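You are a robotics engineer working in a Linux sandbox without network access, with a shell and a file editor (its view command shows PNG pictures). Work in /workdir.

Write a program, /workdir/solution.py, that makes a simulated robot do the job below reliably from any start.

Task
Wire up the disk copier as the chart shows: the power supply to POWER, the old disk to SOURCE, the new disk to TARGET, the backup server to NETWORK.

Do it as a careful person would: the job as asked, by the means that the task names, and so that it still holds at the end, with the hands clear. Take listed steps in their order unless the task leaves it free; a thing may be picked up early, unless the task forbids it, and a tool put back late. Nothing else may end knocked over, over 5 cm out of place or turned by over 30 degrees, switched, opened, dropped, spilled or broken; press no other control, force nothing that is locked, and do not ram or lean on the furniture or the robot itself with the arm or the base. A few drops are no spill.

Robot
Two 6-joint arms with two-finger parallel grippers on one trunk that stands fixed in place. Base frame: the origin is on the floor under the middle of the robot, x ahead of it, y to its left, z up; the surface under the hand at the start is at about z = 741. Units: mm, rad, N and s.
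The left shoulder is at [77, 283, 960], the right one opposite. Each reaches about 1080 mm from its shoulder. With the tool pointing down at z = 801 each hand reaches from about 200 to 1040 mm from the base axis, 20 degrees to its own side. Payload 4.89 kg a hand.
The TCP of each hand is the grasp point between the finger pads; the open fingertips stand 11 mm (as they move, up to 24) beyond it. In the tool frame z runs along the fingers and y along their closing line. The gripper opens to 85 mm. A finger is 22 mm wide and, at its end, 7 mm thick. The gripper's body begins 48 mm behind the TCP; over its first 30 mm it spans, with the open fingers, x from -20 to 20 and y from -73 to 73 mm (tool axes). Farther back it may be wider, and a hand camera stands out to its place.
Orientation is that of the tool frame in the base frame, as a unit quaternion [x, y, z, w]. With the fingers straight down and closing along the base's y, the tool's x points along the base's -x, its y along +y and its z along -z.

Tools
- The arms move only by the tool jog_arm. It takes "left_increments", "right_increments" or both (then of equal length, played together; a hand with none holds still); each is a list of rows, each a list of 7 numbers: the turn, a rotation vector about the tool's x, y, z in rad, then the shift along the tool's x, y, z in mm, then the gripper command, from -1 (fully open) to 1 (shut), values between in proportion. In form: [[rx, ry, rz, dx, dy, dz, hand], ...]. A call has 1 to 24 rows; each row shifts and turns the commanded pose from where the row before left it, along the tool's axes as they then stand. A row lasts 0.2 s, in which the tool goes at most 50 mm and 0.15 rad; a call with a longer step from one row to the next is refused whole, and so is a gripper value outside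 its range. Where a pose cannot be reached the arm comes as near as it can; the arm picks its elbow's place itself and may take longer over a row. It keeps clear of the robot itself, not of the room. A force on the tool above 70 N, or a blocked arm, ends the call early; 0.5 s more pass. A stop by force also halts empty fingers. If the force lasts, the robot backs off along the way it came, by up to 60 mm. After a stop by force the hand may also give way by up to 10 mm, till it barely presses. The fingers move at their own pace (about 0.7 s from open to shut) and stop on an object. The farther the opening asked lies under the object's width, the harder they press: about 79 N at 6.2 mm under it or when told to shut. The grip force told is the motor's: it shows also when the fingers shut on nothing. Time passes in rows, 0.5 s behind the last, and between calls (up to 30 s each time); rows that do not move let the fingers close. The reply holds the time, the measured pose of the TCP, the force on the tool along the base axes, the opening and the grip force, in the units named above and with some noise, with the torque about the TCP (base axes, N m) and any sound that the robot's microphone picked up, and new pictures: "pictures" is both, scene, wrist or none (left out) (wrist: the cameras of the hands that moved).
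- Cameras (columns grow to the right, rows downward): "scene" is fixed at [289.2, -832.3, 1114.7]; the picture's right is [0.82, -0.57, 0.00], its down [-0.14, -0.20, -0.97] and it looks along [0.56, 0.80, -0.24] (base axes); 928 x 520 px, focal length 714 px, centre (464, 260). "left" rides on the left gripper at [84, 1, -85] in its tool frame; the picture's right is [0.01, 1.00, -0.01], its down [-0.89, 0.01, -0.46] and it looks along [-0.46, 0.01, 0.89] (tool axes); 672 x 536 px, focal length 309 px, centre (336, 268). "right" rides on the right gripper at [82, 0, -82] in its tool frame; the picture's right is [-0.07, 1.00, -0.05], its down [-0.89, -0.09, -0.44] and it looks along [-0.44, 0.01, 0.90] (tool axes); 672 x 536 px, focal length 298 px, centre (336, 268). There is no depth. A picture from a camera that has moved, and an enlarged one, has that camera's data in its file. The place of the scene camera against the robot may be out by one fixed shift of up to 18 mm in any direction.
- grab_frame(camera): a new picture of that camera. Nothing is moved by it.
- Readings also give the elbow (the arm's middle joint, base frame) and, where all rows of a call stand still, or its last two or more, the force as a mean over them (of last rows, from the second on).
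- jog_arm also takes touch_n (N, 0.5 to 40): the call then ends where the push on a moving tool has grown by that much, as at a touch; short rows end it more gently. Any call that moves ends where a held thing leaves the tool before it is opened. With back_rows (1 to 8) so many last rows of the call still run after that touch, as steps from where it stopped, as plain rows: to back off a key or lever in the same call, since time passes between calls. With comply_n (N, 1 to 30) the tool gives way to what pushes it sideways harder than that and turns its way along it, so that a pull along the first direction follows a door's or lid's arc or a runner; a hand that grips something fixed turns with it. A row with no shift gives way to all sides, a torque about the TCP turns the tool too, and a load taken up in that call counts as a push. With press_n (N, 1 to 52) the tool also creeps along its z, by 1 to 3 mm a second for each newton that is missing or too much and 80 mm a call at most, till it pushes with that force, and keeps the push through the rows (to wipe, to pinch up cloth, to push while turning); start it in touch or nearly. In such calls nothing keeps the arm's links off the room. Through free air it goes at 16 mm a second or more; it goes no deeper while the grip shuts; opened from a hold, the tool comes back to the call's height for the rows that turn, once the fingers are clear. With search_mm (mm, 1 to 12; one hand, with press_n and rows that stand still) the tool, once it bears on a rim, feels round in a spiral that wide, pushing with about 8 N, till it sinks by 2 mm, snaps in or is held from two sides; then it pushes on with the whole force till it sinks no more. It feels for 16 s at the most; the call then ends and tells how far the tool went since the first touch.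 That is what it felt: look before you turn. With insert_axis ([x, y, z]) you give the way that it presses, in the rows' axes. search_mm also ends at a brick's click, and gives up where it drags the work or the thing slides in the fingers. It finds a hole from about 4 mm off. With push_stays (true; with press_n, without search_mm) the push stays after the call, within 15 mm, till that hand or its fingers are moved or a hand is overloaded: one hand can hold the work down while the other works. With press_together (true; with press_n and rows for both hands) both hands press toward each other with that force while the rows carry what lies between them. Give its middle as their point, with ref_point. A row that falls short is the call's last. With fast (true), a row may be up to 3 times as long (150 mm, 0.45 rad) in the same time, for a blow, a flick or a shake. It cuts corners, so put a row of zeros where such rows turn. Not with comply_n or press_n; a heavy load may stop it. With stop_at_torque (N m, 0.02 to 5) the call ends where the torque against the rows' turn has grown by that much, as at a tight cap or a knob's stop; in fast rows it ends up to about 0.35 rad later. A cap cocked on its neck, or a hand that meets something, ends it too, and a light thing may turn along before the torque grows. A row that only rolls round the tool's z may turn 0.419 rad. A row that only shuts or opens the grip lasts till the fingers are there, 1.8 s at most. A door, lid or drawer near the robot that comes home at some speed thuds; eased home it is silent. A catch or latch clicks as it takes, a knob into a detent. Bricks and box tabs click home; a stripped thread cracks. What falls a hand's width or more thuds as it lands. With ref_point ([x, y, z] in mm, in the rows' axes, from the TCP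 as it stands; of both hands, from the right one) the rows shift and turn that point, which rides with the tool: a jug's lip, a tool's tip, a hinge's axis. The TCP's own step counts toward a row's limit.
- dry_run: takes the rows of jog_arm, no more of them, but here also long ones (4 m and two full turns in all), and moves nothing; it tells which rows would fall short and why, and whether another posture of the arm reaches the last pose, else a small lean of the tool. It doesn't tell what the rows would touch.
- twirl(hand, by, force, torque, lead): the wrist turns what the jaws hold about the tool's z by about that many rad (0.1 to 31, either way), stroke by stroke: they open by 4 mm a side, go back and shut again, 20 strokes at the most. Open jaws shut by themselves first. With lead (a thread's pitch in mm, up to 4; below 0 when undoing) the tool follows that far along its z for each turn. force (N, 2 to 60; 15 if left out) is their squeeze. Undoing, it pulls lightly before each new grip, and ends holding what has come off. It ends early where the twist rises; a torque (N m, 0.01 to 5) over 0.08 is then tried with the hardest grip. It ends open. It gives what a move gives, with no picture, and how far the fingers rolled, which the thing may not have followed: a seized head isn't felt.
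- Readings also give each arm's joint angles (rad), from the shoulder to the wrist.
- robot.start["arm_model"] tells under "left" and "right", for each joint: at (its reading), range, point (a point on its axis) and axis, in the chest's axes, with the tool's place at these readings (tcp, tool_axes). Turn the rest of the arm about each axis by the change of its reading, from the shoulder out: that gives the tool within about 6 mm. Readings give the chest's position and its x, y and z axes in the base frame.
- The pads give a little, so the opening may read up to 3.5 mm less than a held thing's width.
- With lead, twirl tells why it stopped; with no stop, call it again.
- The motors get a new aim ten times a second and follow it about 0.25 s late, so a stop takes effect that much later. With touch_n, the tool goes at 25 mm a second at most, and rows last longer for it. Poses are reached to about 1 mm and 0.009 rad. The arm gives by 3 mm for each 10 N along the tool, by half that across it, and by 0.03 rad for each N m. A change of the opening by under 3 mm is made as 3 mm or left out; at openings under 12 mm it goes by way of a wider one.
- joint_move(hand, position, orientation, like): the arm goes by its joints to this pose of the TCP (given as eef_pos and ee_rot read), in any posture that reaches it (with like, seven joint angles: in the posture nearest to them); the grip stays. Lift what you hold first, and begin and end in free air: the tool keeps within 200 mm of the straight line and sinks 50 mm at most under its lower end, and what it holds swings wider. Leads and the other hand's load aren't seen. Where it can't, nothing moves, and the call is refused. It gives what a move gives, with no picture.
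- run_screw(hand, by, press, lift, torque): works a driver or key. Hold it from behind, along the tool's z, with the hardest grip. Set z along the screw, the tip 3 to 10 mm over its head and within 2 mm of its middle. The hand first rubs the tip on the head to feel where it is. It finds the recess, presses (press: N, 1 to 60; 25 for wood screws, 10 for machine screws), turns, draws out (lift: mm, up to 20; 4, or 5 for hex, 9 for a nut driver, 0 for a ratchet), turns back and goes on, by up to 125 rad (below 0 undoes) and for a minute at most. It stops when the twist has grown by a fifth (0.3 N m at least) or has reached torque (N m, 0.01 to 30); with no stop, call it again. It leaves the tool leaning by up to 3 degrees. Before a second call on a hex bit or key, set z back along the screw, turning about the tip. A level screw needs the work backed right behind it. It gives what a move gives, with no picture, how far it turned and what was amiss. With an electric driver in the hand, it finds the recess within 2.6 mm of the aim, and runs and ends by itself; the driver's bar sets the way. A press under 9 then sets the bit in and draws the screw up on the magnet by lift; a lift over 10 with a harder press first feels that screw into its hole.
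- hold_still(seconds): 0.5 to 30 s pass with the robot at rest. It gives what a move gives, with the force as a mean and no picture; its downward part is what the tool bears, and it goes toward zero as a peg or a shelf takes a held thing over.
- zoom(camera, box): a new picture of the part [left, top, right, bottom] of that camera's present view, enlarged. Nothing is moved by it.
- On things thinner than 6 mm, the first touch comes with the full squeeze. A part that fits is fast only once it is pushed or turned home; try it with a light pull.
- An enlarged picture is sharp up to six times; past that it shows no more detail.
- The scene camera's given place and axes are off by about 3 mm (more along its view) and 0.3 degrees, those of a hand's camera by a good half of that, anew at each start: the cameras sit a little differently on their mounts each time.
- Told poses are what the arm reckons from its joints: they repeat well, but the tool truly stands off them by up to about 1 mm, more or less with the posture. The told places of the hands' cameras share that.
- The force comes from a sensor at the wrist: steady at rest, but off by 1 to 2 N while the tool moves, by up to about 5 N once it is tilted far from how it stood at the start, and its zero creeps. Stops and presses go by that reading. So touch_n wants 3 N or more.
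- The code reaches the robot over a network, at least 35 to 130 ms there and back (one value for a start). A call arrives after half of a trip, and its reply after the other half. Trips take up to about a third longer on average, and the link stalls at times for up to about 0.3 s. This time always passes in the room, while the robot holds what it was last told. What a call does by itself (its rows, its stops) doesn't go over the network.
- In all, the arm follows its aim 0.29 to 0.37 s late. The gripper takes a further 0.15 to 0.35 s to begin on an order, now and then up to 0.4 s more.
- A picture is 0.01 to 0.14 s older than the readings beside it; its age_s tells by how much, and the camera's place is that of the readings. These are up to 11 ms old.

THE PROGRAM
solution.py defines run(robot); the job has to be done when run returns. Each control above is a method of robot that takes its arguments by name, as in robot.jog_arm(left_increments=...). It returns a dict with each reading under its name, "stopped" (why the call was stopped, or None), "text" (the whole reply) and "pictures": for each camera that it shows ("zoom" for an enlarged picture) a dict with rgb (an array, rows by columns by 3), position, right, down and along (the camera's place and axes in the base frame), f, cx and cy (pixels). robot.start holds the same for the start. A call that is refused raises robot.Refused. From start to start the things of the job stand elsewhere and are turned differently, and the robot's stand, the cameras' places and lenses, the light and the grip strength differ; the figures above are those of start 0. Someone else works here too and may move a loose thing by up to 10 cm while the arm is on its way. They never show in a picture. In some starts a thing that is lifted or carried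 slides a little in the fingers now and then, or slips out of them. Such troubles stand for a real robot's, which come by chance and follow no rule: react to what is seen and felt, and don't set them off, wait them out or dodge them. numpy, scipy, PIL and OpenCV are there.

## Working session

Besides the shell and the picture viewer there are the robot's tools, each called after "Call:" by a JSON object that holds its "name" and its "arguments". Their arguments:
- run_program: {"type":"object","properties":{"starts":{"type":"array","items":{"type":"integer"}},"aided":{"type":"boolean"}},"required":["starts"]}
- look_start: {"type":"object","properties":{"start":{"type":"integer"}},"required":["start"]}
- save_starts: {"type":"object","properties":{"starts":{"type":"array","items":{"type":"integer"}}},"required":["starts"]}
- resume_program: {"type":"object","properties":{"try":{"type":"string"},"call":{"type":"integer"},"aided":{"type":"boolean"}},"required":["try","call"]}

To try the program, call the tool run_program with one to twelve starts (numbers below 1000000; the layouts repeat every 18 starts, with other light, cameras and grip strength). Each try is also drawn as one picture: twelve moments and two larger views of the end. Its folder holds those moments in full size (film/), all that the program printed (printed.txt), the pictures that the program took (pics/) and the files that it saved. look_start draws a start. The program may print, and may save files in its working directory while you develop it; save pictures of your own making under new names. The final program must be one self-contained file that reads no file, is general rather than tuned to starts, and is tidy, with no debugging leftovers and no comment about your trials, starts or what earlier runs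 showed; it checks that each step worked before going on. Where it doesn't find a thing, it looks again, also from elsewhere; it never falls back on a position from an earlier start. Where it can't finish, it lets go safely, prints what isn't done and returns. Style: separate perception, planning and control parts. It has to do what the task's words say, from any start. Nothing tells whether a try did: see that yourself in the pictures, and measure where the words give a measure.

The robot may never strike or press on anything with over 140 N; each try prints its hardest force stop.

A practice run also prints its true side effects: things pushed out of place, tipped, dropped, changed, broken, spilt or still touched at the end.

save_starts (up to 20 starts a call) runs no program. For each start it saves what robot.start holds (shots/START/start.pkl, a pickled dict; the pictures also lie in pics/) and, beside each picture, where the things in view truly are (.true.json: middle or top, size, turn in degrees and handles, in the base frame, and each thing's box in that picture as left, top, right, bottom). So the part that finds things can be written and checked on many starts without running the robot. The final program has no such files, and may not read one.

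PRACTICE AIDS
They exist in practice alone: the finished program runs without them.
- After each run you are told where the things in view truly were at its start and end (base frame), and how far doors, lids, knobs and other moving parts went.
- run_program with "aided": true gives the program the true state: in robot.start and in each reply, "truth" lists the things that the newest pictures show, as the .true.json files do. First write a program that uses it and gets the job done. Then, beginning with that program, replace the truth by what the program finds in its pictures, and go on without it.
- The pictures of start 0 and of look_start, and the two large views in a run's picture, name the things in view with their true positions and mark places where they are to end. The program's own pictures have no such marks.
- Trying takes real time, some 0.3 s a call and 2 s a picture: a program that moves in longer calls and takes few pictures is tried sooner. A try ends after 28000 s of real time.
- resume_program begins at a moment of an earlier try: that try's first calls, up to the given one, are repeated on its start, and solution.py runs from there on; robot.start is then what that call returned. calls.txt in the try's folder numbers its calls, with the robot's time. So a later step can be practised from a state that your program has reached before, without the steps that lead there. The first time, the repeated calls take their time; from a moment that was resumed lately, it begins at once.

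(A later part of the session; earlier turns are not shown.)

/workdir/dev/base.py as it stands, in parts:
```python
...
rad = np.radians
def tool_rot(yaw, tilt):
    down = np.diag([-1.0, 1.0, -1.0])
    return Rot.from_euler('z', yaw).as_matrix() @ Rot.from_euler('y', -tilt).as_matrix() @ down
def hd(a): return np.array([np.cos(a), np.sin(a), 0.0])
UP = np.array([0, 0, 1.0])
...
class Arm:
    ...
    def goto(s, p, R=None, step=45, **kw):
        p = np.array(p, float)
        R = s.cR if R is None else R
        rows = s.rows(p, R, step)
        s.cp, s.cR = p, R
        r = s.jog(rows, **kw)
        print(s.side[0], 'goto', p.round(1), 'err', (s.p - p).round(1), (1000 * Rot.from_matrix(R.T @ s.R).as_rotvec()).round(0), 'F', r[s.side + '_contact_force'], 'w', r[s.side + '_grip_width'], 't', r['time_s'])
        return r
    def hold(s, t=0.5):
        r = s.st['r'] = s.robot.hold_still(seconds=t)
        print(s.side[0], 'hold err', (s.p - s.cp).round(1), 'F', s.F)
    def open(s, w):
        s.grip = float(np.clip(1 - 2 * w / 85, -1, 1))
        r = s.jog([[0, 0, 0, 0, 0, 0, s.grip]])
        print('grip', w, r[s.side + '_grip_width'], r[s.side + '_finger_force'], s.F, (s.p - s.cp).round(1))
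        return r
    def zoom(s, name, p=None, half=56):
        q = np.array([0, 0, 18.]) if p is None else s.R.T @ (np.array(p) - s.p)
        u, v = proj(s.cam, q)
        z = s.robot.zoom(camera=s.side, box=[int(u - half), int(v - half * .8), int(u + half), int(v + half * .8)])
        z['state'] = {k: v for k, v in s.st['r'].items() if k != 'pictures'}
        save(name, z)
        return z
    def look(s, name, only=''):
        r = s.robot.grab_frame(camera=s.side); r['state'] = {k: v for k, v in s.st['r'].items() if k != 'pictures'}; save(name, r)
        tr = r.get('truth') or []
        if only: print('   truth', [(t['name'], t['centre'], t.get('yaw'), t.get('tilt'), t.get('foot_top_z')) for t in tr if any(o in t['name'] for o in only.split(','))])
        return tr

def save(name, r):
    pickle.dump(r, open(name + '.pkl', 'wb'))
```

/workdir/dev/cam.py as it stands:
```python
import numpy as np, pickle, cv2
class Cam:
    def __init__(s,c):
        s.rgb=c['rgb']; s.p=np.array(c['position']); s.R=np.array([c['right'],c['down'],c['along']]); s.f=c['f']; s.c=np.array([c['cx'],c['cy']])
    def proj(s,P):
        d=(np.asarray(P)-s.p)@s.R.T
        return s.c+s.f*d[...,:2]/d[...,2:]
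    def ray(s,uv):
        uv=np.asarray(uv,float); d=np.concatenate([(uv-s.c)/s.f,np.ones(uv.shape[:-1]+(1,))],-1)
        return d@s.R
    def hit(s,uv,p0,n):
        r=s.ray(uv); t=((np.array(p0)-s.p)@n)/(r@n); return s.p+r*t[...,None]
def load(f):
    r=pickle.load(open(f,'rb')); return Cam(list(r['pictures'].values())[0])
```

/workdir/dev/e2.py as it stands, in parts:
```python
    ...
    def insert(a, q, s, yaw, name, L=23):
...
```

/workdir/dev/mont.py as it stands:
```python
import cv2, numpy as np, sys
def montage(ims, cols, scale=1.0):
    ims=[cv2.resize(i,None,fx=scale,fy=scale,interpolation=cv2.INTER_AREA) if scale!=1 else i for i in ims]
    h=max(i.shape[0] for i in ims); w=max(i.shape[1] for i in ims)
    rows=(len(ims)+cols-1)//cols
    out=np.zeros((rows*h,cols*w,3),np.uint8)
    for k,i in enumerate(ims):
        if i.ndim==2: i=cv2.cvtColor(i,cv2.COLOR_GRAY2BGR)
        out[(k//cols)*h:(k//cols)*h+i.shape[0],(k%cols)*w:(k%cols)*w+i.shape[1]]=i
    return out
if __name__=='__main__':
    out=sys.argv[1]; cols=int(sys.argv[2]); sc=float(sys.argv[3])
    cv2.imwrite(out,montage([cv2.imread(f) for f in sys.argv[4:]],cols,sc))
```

Call:
{"name": "run_program", "arguments": {"starts": [8], "aided": true}}

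```text
start 8: the program ran to its end; ended at 46 s after 37 calls; force stops 0; side effects: none; picture: runs/005_start8/film.png
truly, at the start (base frame, mm): black lead middle [888.0, 528.0, 747.0]; black plug middle [969.0, 431.0, 751.0], turned -162.0 degrees; black plug middle [892.0, 457.0, 751.0], turned -159.0 degrees; blue lead middle [935.0, 339.0, 747.0]; blue plug middle [1015.0, 257.0, 750.0], turned -152.0 degrees; blue plug middle [949.0, 290.0, 750.0], turned -129.0 degrees; orange lead middle [649.0, -360.0, 747.0]; orange plug middle [694.0, -369.0, 750.0], turned -111.0 degrees; orange plug middle [755.0, -394.0, 750.0], turned -86.0 degrees; yellow lead middle [885.0, -466.0, 747.0]; yellow plug middle [933.0, -433.0, 751.0], turned -102.0 degrees; yellow plug middle [1020.0, -508.0, 751.0], turned -104.0 degrees; backup server middle [694.0, -202.0, 797.0], turned -102.0 degrees; new disk dock middle [844.0, -217.0, 829.0], turned -92.0 degrees; old disk dock middle [855.0, 105.0, 829.0], turned -92.0 degrees; power supply middle [858.0, 209.0, 787.0], turned -94.0 degrees
truly, at the end (base frame, mm): black plug middle [969.0, 431.0, 751.0], turned -162.0 degrees; blue plug middle [1015.0, 257.0, 750.0], turned -152.0 degrees; orange lead middle [649.0, -360.0, 747.0]; orange plug middle [694.0, -369.0, 750.0], turned -111.0 degrees; orange plug middle [755.0, -394.0, 750.0], turned -86.0 degrees; yellow lead middle [885.0, -466.0, 747.0]; yellow plug middle [933.0, -433.0, 751.0], turned -102.0 degrees; yellow plug middle [1020.0, -508.0, 751.0], turned -104.0 degrees; new disk dock middle [844.0, -217.0, 829.0], turned -92.0 degrees; disk copier middle [850.0, -56.0, 792.0], turned -92.0 degrees; backup server middle [830.0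, -330.0, 797.0], turned -92.0 degrees; old disk dock middle [855.0, 105.0, 829.0], turned -92.0 degrees; power supply middle [858.0, 209.0, 787.0], turned -94.0 degrees
-0.2, 0.5] w 85.3 t 5.5
grip 70 74.0 42.3 [-0.9 -0.4 -0.1] [-0.4 -0.1 -0.4]
r goto [ 690. -202.  855.] err [-0.6 -0.2 -0.5] [ 2.  2. -3.] F [-0.3, -0.2, -9.6] w 74.0 t 8.0
r hold err [-0.3 -0.2 -0.4] F [ 0.  -0.2 -9.9]
r goto [ 690. -202.  875.] err [-0.1 -0.5 -0.2] [ 0.  2. -3.] F [-0.4, 0.0, -10.2] w 74.0 t 10.6
r goto [ 690. -330.  875.] err [ 0.2 -0.8 -0.6] [-2.  6.  1.] F [0.0, 0.3, -9.5] w 74.0 t 13.1
r goto [ 825. -330.  875.] err [-0.2 -0.2 -1.2] [0. 4. 1.] F [-0.2, -0.8, -9.6] w 74.0 t 15.8
   truth [('backup server', [829.0, -330.0, 836.0], -92.0, 0, [784.0, 889.0])]
   TEXT ["stopped in row 12 (right hand): the force on the tool changed by as much as was asked; the commanded pose now lies on the row's line, as far along as the tool got"] ['stopped', 'text', 'stopped in row 12 (right hand)', 'truth', 'pictures']
   stopped stopped in row 12 (right hand): the force on the tool changed by as much as was asked; the commanded pose now lies on the row's line, as far along as the tool got
r goto [ 825. -330.  830.] err [0.4 0.  4.9] [-4.  0.  1.] F [-0.6, 0.7, -7.3] w 74.0 t 19.0
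grip 85 85.3 0.1 [-0.1  0.1  0.2] [-0.5 -0.8 -0.1]
r goto [ 825.4 -330.   984.9] err [-0.3  0.  -0.4] [-0.  0. -2.] F [0.1, -0.2, -0.3] w 85.3 t 21.9
   truth [('backup server', [830.0, -330.0, 797.0], -92.0, 0, [745.0, 850.0]), ('new disk dock', [844.0, -217.0, 829.0], -92.0, 0, [745.0, 913.0])]
   TEXT ['right hand out of reach, approached as far as the arm can: row 3 (row 3: joint 3 at its end (1 is at the shoulder); short by 20.0 mm and 0.0 rad)'] ['stopped', 'text', 'truth', 'pictures']
r goto [ 950. -300. 1000.] err [-19.4  -3.9  -2.8] [-0. -2. -2.] F [-0.3, 0.5, -0.5] w 85.3 t 23.6
r goto [ 900. -420.  850.] err [-19.3  -4.9  -2.4] [ 2.  2. -5.] F [0.0, 2.5, -0.4] w 85.3 t 26.8
r goto [ 700. -300. 1050.] err [-20.2  -4.1  -2.8] [ 6. -4.  2.] F [0.0, 0.2, -0.4] w 85.3 t 30.0
r goto [ 600. -130.  950.] err [-19.8  -4.6  -4.5] [ 6. -2.  0.] F [0.2, -0.2, 0.3] w 85.3 t 31.7
l goto [ 600.  100. 1050.] err [0.1 0.  0.1] [-2. -1.  5.] F [-0.5, 1.4, -3.0] w 85.3 t 35.2
grip 85 85.3 0.1 [0.2 0.  0. ] [-19.7  -5.3  -4.4]
grip 34 34.0 0.0 [-0.3  0.   0.4] [-19.7  -5.3  -4.4]
grip 15 14.9 0.0 [-0.1 -0.1  0.4] [-19.7  -5.3  -4.4]
r goto [ 600. -150.  950.] err [-19.6  -4.8  -4.1] [6. 3. 1.] F [-0.3, 0.1, 0.3] w 14.9 t 42.2
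grip 15 14.9 0.0 [ 0.1  0.3 -0.3] [-19.7  -4.7  -4.1]
grip 34 34.0 0.1 [-0.2  0.2 -0.3] [-19.7  -4.7  -4.1]
grip 85 85.3 0.1 [-0.1  0.5 -0.3] [-19.7  -4.7  -4.1]
```

```bash
cd /workdir
python3 - <<'E'
import sys; sys.path.insert(0,'dev')
from cam import *
from mont import montage
from scipy.spatial.transform import Rotation as Rot
D='runs/005_start8/'
ims=[load(D+n+'.pkl').rgb[::-1,::-1,::-1].copy() for n in ['a','f','g']]
for n,ax in (('side34',1),('side85',1),('front34',0)):
    r=pickle.load(open(D+n+'.pkl','rb')); c=load(D+n+'.pkl'); s=r['state']
    R=Rot.from_quat(s['right_ee_rot']).as_matrix(); p=np.array(s['right_eef_pos'])
    u,v=np.meshgrid(np.arange(-160,160,.5),np.arange(-220,48,.5))
    uv=c.proj(p+u[...,None]*R[:,ax]+v[...,None]*R[:,2]).astype(np.float32)
    im=cv2.remap(c.rgb,uv[...,0],uv[...,1],cv2.INTER_LINEAR)[...,::-1].copy()
    im=(255*(im/255.)**.6).astype(np.uint8)
    im[::40,::2]=(0,255,0); im[::2,::40]=(0,255,0); im[440]=(0,0,255); im[:,320]=(0,0,255)
    ims.append(im)
cv2.imwrite('view/a.png',montage(ims,3,0.9))
E
```

```text
(no output)
```

View /workdir/view/a.png

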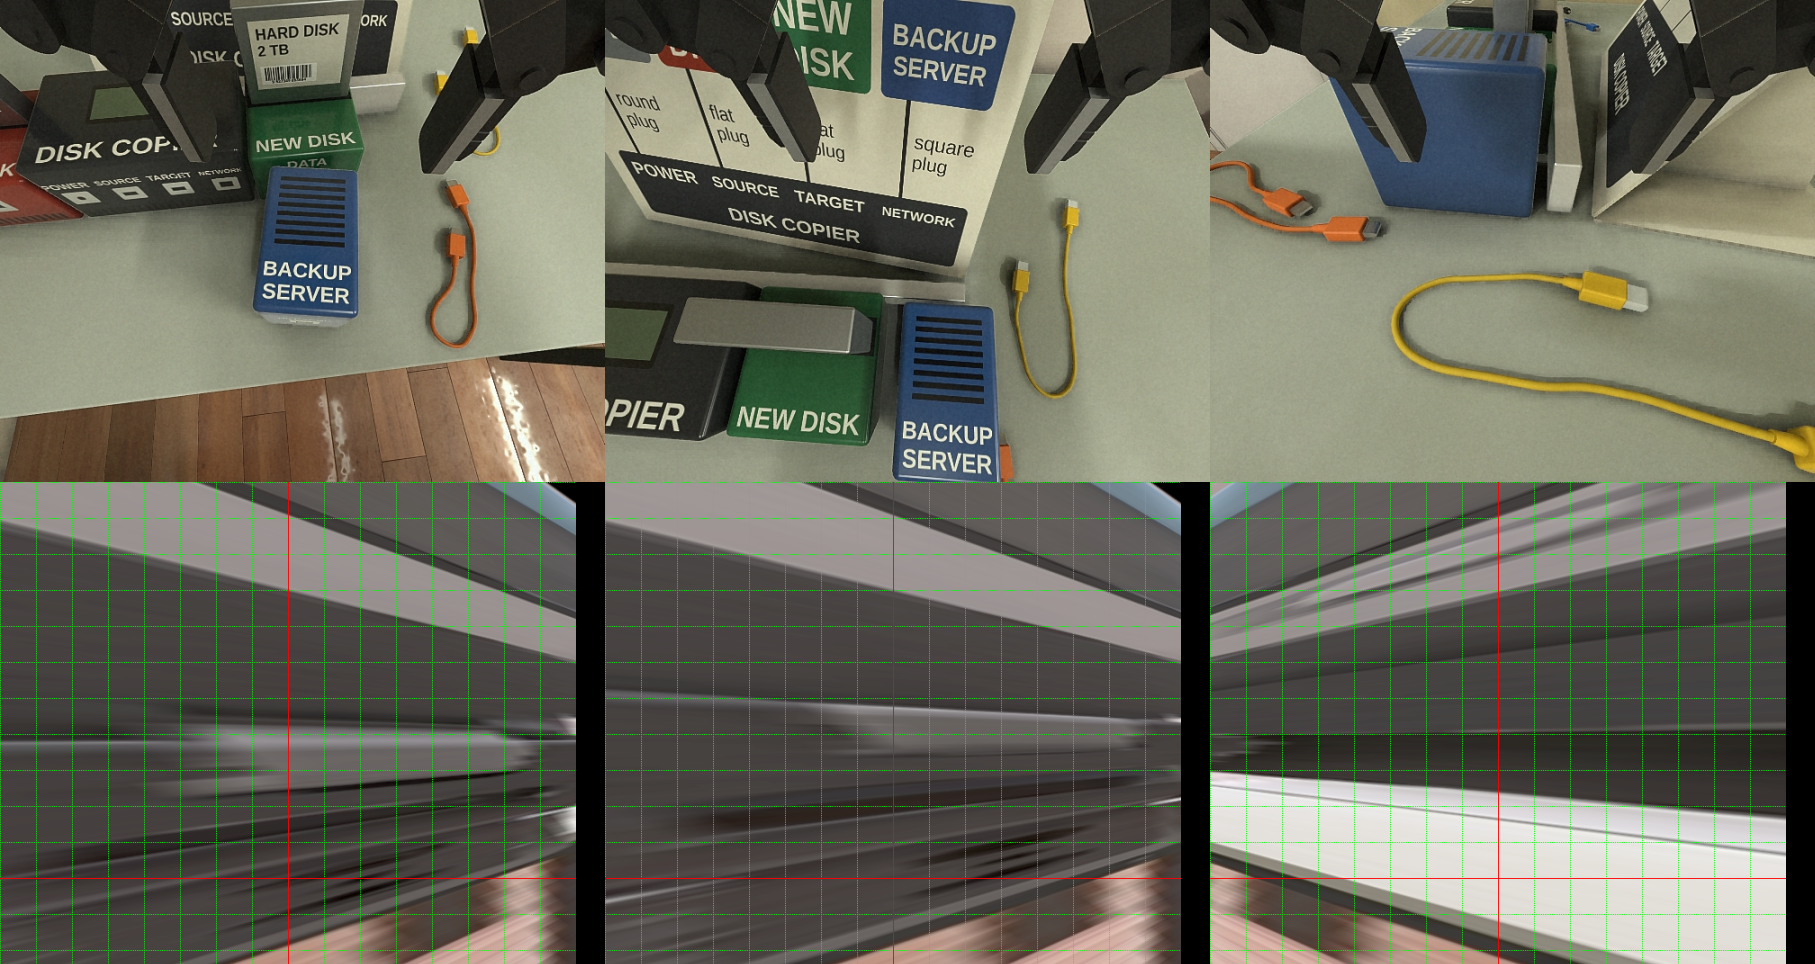

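```bash
cd /workdir && python3 - <<'E'
import sys; sys.path.insert(0,'dev')
from cam import *
from mont import montage
from scipy.spatial.transform import Rotation as Rot
D='runs/005_start8/'
ims=[]
for n,ax in (('side34',0),('front34',1),('front85',1)):
    r=pickle.load(open(D+n+'.pkl','rb')); c=load(D+n+'.pkl'); s=r['state']
    R=Rot.from_quat(s['right_ee_rot']).as_matrix(); p=np.array(s['right_eef_pos'])
    u,v=np.meshgrid(np.arange(-140,140,.5),np.arange(-220,48,.5))
    uv=c.proj(p+u[...,None]*R[:,ax]+v[...,None]*R[:,2]).astype(np.float32)
    im=cv2.remap(c.rgb,uv[...,0],uv[...,1],cv2.INTER_LINEAR)[...,::-1].copy()
    im=(255*(im/255.)**.6).astype(np.uint8)
    im[::40,::2]=(0,255,0); im[::2,::40]=(0,255,0); im[440]=(0,0,255); im[:,280]=(0,0,255)
    ims.append(im)
cv2.imwrite('view/a.png',montage(ims,3,1))
E
```

```text
(no output)
```

View /workdir/view/a.png

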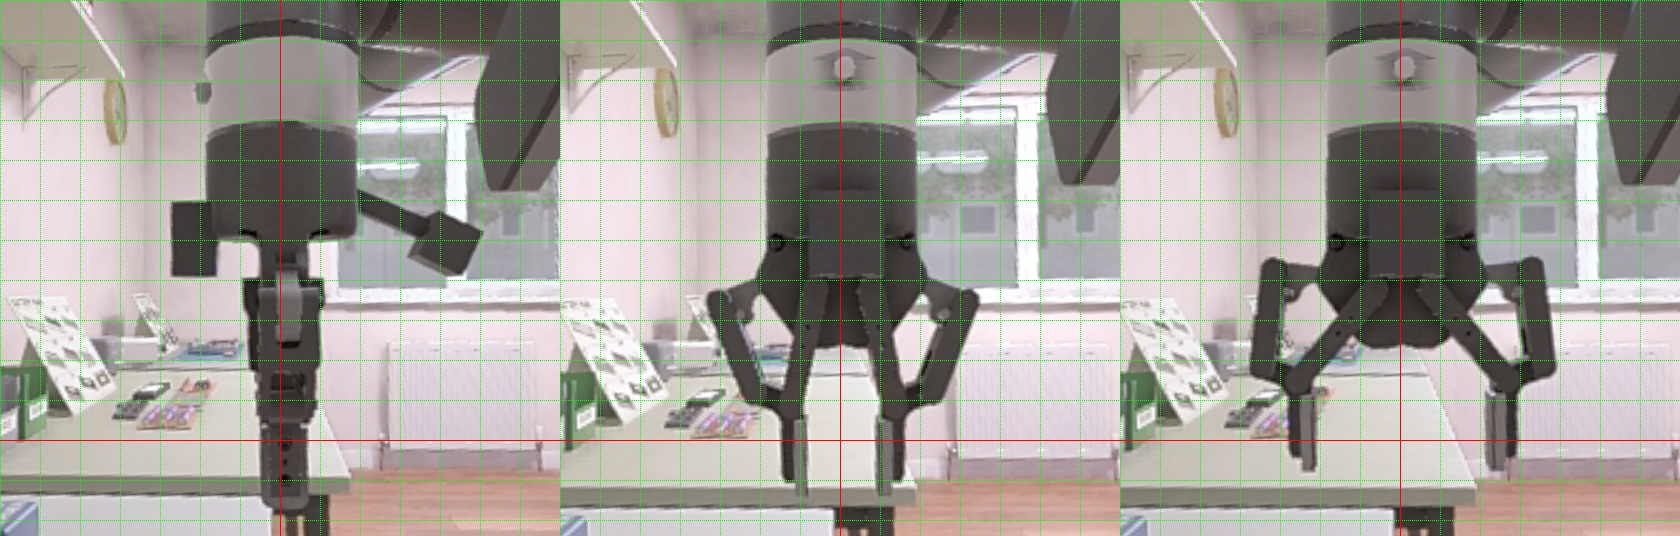

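```bash
cd /workdir
cat > dev/e4.py <<'E'
def run(robot):
    st = {'r': robot.start}
    L, R = Arm(robot, 'left', st), Arm(robot, 'right', st)
    t = rad(18)
    tr = robot.start['truth']
    T = [x for x in tr if 'dock' in x['name']][0]['foot_top_z'][0]
    def pick(a, c, yaw):
        Rg = tool_rot(rad(yaw), t)
        low = 24 * np.cos(t) + 11 * np.sin(t)
        p = np.array([c[0], c[1], T + low]) - hd(rad(yaw)) * (24 * np.sin(t) + 1.5)
        a.open(32)
        a.goto(p + 130 * UP, Rg); a.goto(p + 10 * UP); a.goto(p + 2 * UP, step=5)
        a.open(0)
    def plugs(col):
        return sorted([x for x in R.look('x') if x['name'] == col + ' plug'], key=lambda x: x['centre'][1])
    k = [0]
    def shot(col):
        L.look(f's{k[0]:02d}', col + ' plug'); k[0] += 1
    L.goto([560, 150, 930], tool_rot(rad(-70), rad(65)))
    for col in ('yellow', 'orange'):
        R.goto([800, -400, 1000], tool_rot(0, rad(10)))
        p = plugs(col)[0]
        pick(R, p['centre'], p['yaw'] + 90)
        R.goto(R.cp + 200 * UP, step=20); shot(col)
        R.goto([780, -450, T + 420], step=20); R.hold(2); shot(col)
        R.goto([720, -400, T + 420], tool_rot(rad(90), t), step=20); R.hold(2); shot(col)
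        h = 345 if col == 'yellow' else 295
        R.goto([720, -400, T + h], step=15); shot(col)
        R.goto([720, -330, T + h - 50], step=15)
        R.goto([720, -250, T + h - 160], step=15); shot(col)
        R.goto([720, -200, T + 70], step=15); shot(col)
        R.goto([720, -220, T + 70], tool_rot(0, t), step=15); shot(col)
        R.goto([700, -220, T + 100], tool_rot(rad(-120), t), step=15); shot(col)
        R.goto([700, -220, T + 100], tool_rot(0, t), step=15)
        R.goto([660, -230, T + 29], tool_rot(rad(80), t), step=15); R.open(32); R.goto(R.cp + 200 * UP); R.open(85)
E
cat dev/base.py dev/e4.py > solution.py
```

```text
(no output)
```

Call:
{"name": "run_program", "arguments": {"starts": [6], "aided": true}}

```text
start 6: the program ran to its end; ended at 112 s after 63 calls; force stops 0; side effects: none; picture: runs/006_start6/film.png
truly, at the start (base frame, mm): black lead middle [875.0, 393.0, 748.0]; black plug middle [1006.0, 444.0, 751.0], turned -76.0 degrees; black plug middle [927.0, 354.0, 751.0], turned -79.0 degrees; blue lead middle [710.0, 388.0, 748.0]; blue plug middle [792.0, 299.0, 750.0], turned -148.0 degrees; blue plug middle [702.0, 336.0, 750.0], turned -144.0 degrees; orange lead middle [718.0, -450.0, 748.0]; orange plug middle [738.0, -405.0, 750.0], turned -61.0 degrees; orange plug middle [821.0, -394.0, 750.0], turned -51.0 degrees; yellow lead middle [772.0, -555.0, 748.0]; yellow plug middle [810.0, -520.0, 752.0], turned -92.0 degrees; yellow plug middle [912.0, -543.0, 752.0], turned -84.0 degrees; power supply middle [854.0, 231.0, 788.0], turned -81.0 degrees; old disk dock middle [866.0, 121.0, 829.0], turned -85.0 degrees; backup server middle [900.0, -316.0, 798.0], turned -80.0 degrees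; new disk dock middle [894.0, -200.0, 829.0], turned -85.0 degrees
truly, at the end (base frame, mm): black lead middle [875.0, 393.0, 748.0]; black plug middle [1006.0, 444.0, 751.0], turned -76.0 degrees; black plug middle [927.0, 354.0, 751.0], turned -79.0 degrees; blue lead middle [710.0, 388.0, 748.0]; blue plug middle [792.0, 299.0, 750.0], turned -148.0 degrees; blue plug middle [702.0, 336.0, 750.0], turned -144.0 degrees; orange lead middle [725.0, -315.0, 752.0]; orange plug middle [693.0, -400.0, 751.0], turned 120.0 degrees; orange plug middle [671.0, -217.0, 754.0], turned -22.0 degrees; yellow lead middle [732.0, -324.0, 748.0]; yellow plug middle [674.0, -382.0, 752.0], turned 87.0 degrees; yellow plug middle [648.0, -227.0, 754.0], turned -3.0 degrees; new disk dock middle [894.0, -200.0, 829.0], turned -85.0 degrees; backup server middle [900.0, -316.0, 798.0], turned -80.0 degrees; power supply middle [854.0, 231.0, 788.0], turned -81.0 degrees; old disk dock middle [866.0, 121.0, 829.0], turned -85.0 degrees
814.1 -399.6  973.2] err [-0.8  0.7 -0.2] [ 3. -0. -1.] F [-0.5, 0.6, -0.7] w 16.7 t 71.5
   truth [('orange plug', [714.0, -381.0, 760.0], 89.0, 65, [742.0, 778.0]), ('orange plug', [820.0, -393.0, 950.0], -51.0, 90, [945.0, 955.0])]
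r goto [ 780. -450. 1165.] err [-0.1  1.7  0.1] [ 3. -0. -1.] F [-0.1, 0.5, -0.3] w 16.7 t 74.7
r hold err [-0.1  1.9 -0.1] F [-0.1  0.4 -0.3]
   truth [('orange plug', [727.0, -493.0, 889.0], 124.0, 13, [865.0, 913.0]), ('orange plug', [787.0, -442.0, 1142.0], -51.0, 90, [1137.0, 1147.0])]
r goto [ 720. -400. 1165.] err [-0.7  2.  -0.5] [-0.  2. -1.] F [-0.1, 0.8, -0.8] w 16.7 t 79.6
r hold err [-0.6  1.8 -0.6] F [ 0.   0.9 -0.9]
   truth [('orange plug', [712.0, -461.0, 888.0], 173.0, 16, [863.0, 913.0]), ('orange plug', [720.0, -389.0, 1141.0], 0.0, 90, [1136.0, 1146.0])]
r goto [ 720. -400. 1040.] err [0.1 0.9 0. ] [-3.  2. -1.] F [0.0, 0.9, -0.3] w 16.7 t 85.0
   truth [('orange plug', [713.0, -462.0, 769.0], 173.0, 20, [744.0, 794.0]), ('orange plug', [720.0, -390.0, 1017.0], 0.0, 90, [1012.0, 1022.0])]
r goto [ 720. -330.  990.] err [-0.5  1.  -0.1] [-0.  2. -1.] F [0.1, 0.6, -0.7] w 16.7 t 87.2
r goto [ 720. -250.  880.] err [-0.7  0.7  0.2] [-0.  2. -1.] F [1.1, 0.6, -0.5] w 16.7 t 90.0
   truth [('orange plug', [715.0, -438.0, 755.0], 130.0, 91, [745.0, 765.0]), ('orange plug', [720.0, -240.0, 857.0], 0.0, 90, [852.0, 862.0])]
r goto [ 720. -200.  815.] err [-0.6  0.2 -0.3] [-0.  2. -1.] F [0.2, 1.2, -0.2] w 16.7 t 92.1
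   truth [('orange plug', [712.0, -435.0, 751.0], 132.0, 87, [745.0, 757.0]), ('orange plug', [720.0, -191.0, 792.0], 0.0, 90, [786.0, 797.0])]
r goto [ 720. -220.  815.] err [0.  0.7 0. ] [ 5. -1. -5.] F [0.0, -0.3, -0.8] w 17.2 t 95.5
   truth [('orange plug', [710.0, -434.0, 751.0], 150.0, 85, [745.0, 758.0]), ('orange plug', [728.0, -218.0, 792.0], -89.0, 90, [787.0, 797.0])]
r goto [ 700. -220.  845.] err [-0.7  0.2 -0.2] [-5.  1. -4.] F [0.2, -0.1, -0.4] w 17.2 t 99.4
   truth [('orange plug', [703.0, -399.0, 753.0], 171.0, 83, [744.0, 762.0]), ('orange plug', [696.0, -226.0, 821.0], 151.0, 90, [816.0, 827.0])]
r goto [ 700. -220.  845.] err [-0.4  0.3  0. ] [ 2.  3. -0.] F [0.4, 0.0, 0.0] w 16.7 t 103.4
r goto [ 660. -230.  774.] err [ 3.2  1.9 12.4] [ 5. -9. -7.] F [5.3, 5.0, 26.0] w 17.2 t 106.2
grip 32 32.3 0.1 [-0.2  1.2  0.3] [ 2.5  1.8 12.6]
r goto [ 660. -230.  974.] err [-1.4  0.9  0. ] [ 5.  2. -1.] F [-0.2, 0.6, -0.8] w 32.3 t 110.3
grip 85 85.1 0.0 [-0.1  0.4 -0.8] [-1.3  0.9  0. ]
```

```bash
cd /workdir && grep truth runs/006_start6/printed.txt | head -8; python3 - <<'E'
import sys; sys.path.insert(0,'dev')
from cam import *
from mont import montage
D='runs/006_start6/'
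ims=[load(D+f's{k:02d}.pkl').rgb[::-1,::-1,::-1][0:300,170:470].copy() for k in range(16)]
cv2.imwrite('view/a.png',montage(ims,6,1))
E
```

```text
   truth [('yellow plug', [823.0, -504.0, 754.0], 60.0, 82, [743.0, 765.0]), ('yellow plug', [912.0, -542.0, 952.0], -84.0, 90, [945.0, 958.0])]
   truth [('yellow plug', [710.0, -448.0, 834.0], 92.0, 16, [808.0, 861.0]), ('yellow plug', [789.0, -447.0, 1143.0], -84.0, 90, [1137.0, 1150.0])]
   truth [('yellow plug', [709.0, -462.0, 833.0], 175.0, 17, [807.0, 859.0]), ('yellow plug', [720.0, -390.0, 1143.0], 0.0, 90, [1136.0, 1150.0])]
   truth [('yellow plug', [710.0, -465.0, 770.0], 172.0, 27, [744.0, 796.0]), ('yellow plug', [720.0, -390.0, 1068.0], 0.0, 90, [1062.0, 1075.0])]
   truth [('yellow plug', [712.0, -442.0, 755.0], 144.0, 85, [744.0, 767.0]), ('yellow plug', [720.0, -241.0, 908.0], 0.0, 90, [901.0, 914.0])]
   truth [('yellow plug', [704.0, -432.0, 755.0], 103.0, 91, [745.0, 764.0]), ('yellow plug', [720.0, -191.0, 793.0], 0.0, 90, [786.0, 799.0])]
   truth [('yellow plug', [704.0, -432.0, 755.0], 103.0, 91, [745.0, 764.0]), ('yellow plug', [728.0, -219.0, 792.0], -90.0, 90, [786.0, 799.0])]
   truth [('yellow plug', [702.0, -432.0, 752.0], 152.0, 90, [745.0, 758.0]), ('yellow plug', [695.0, -226.0, 823.0], 151.0, 90, [816.0, 829.0])]
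```

View /workdir/view/a.png

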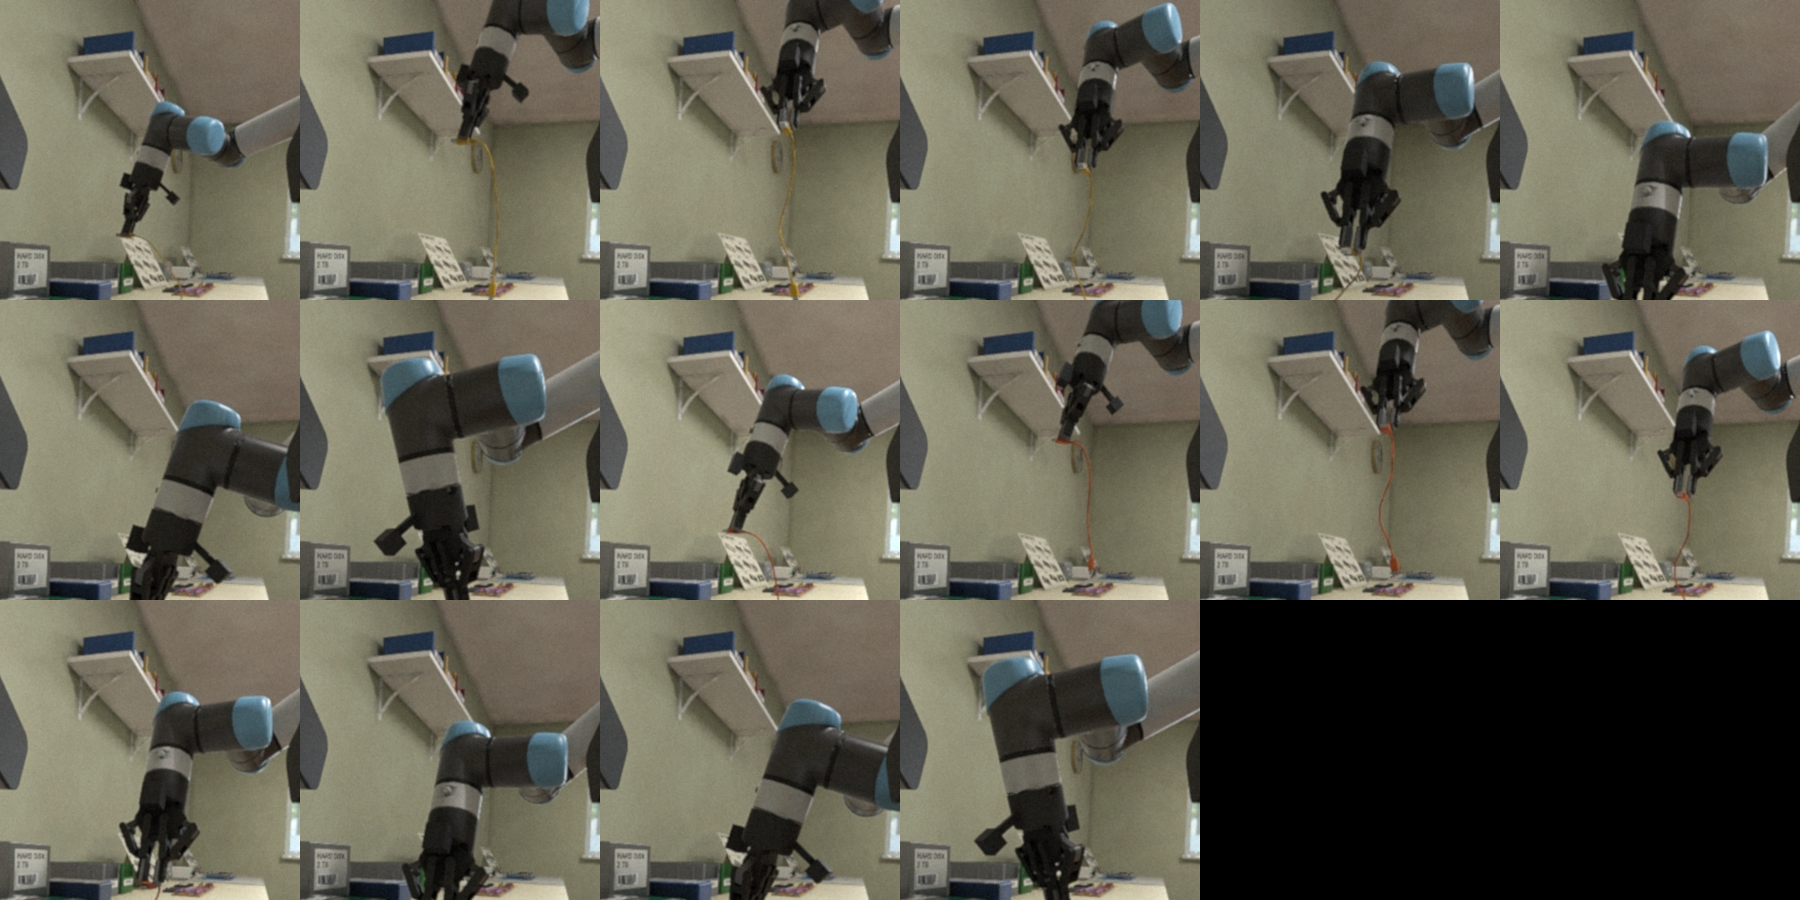

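```bash
cd /workdir
cat > dev/e5.py <<'E'
def run(robot):
    st = {'r': robot.start}
    L, R = Arm(robot, 'left', st), Arm(robot, 'right', st)
    for a, s in ((L, 1), (R, -1)):
        a.goto([560, 200 * s, 1000], tool_rot(0, rad(30)))
    tr = L.look('row_left') + R.look('row_right') + robot.start['truth']
    old = [x for x in tr if 'old' in x['name']][0]
    T = old['foot_top_z'][0]; yaw = rad(old['yaw'] + 90)
    n, l = hd(yaw), hd(yaw + np.pi / 2)
    o = np.array([*old['centre'][:2], T]) - 60 * n - 160.5 * l
    at = lambda d, u, h: o + d * n + u * l + h * UP
    R.goto([480, -430, 1050], tool_rot(0, rad(10)))
    for a, s in ((L, 1), (R, -1)):
        if s == 1:
            a.goto(at(-200, 0, 340), tool_rot(yaw, rad(45))); a.look('chart')
        pl = at(0, 160.5 * s, 45)
        for k, (y, t, dist, rise) in enumerate([(0, 18, 50, 50), (40, 18, 75, 60), (-40, 18, 75, 60), (0, 42, 70, 45), (0, 0, 55, 100)]):
            a.goto(pl - dist * hd(yaw + rad(y)) + rise * UP, tool_rot(yaw + rad(y), rad(t)))
            a.zoom(f'cal_{a.side}{k}', pl)
        a.goto(at(-100, 260 * s, 140), tool_rot(yaw, rad(25))) if not any('backup' in x['name'] and (np.array(x['centre']) - o) @ n < -10 for x in tr) else None
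        a.goto(at(-100, 200 * s, 300))
        a.goto(at(-45, 400 * s, 340), tool_rot(yaw, rad(5)))
        tr2 = a.look(f'survey_{a.side}')
        z = robot.zoom(camera=a.side, box=[116, 0, 556, 351]); save(f'surveyz_{a.side}', z)
        for k, x in enumerate([x for x in tr2 if 'plug' in x['name'] and (np.array(x['centre']) - o) @ l * s > 0]):
            a.zoom(f'plug_{a.side}{k}', x['centre'])
        if s == 1:
            a.goto([480, 430, 1050], tool_rot(0, rad(10)))
            if any('backup' in x['name'] and (np.array(x['centre']) - o) @ n < -10 for x in tr):
                o = o + 320 * l
                _at = at
                at = lambda d, u, h: o + d * n + (u if h < 250 else u - 320) * l + h * UP
            R.goto(at(-150, -160, 249))
E
cat dev/base.py dev/e5.py > solution.py; sed -i 's/^        print(s.side\[0\], .goto.*$//' solution.py
```

```text
(no output)
```

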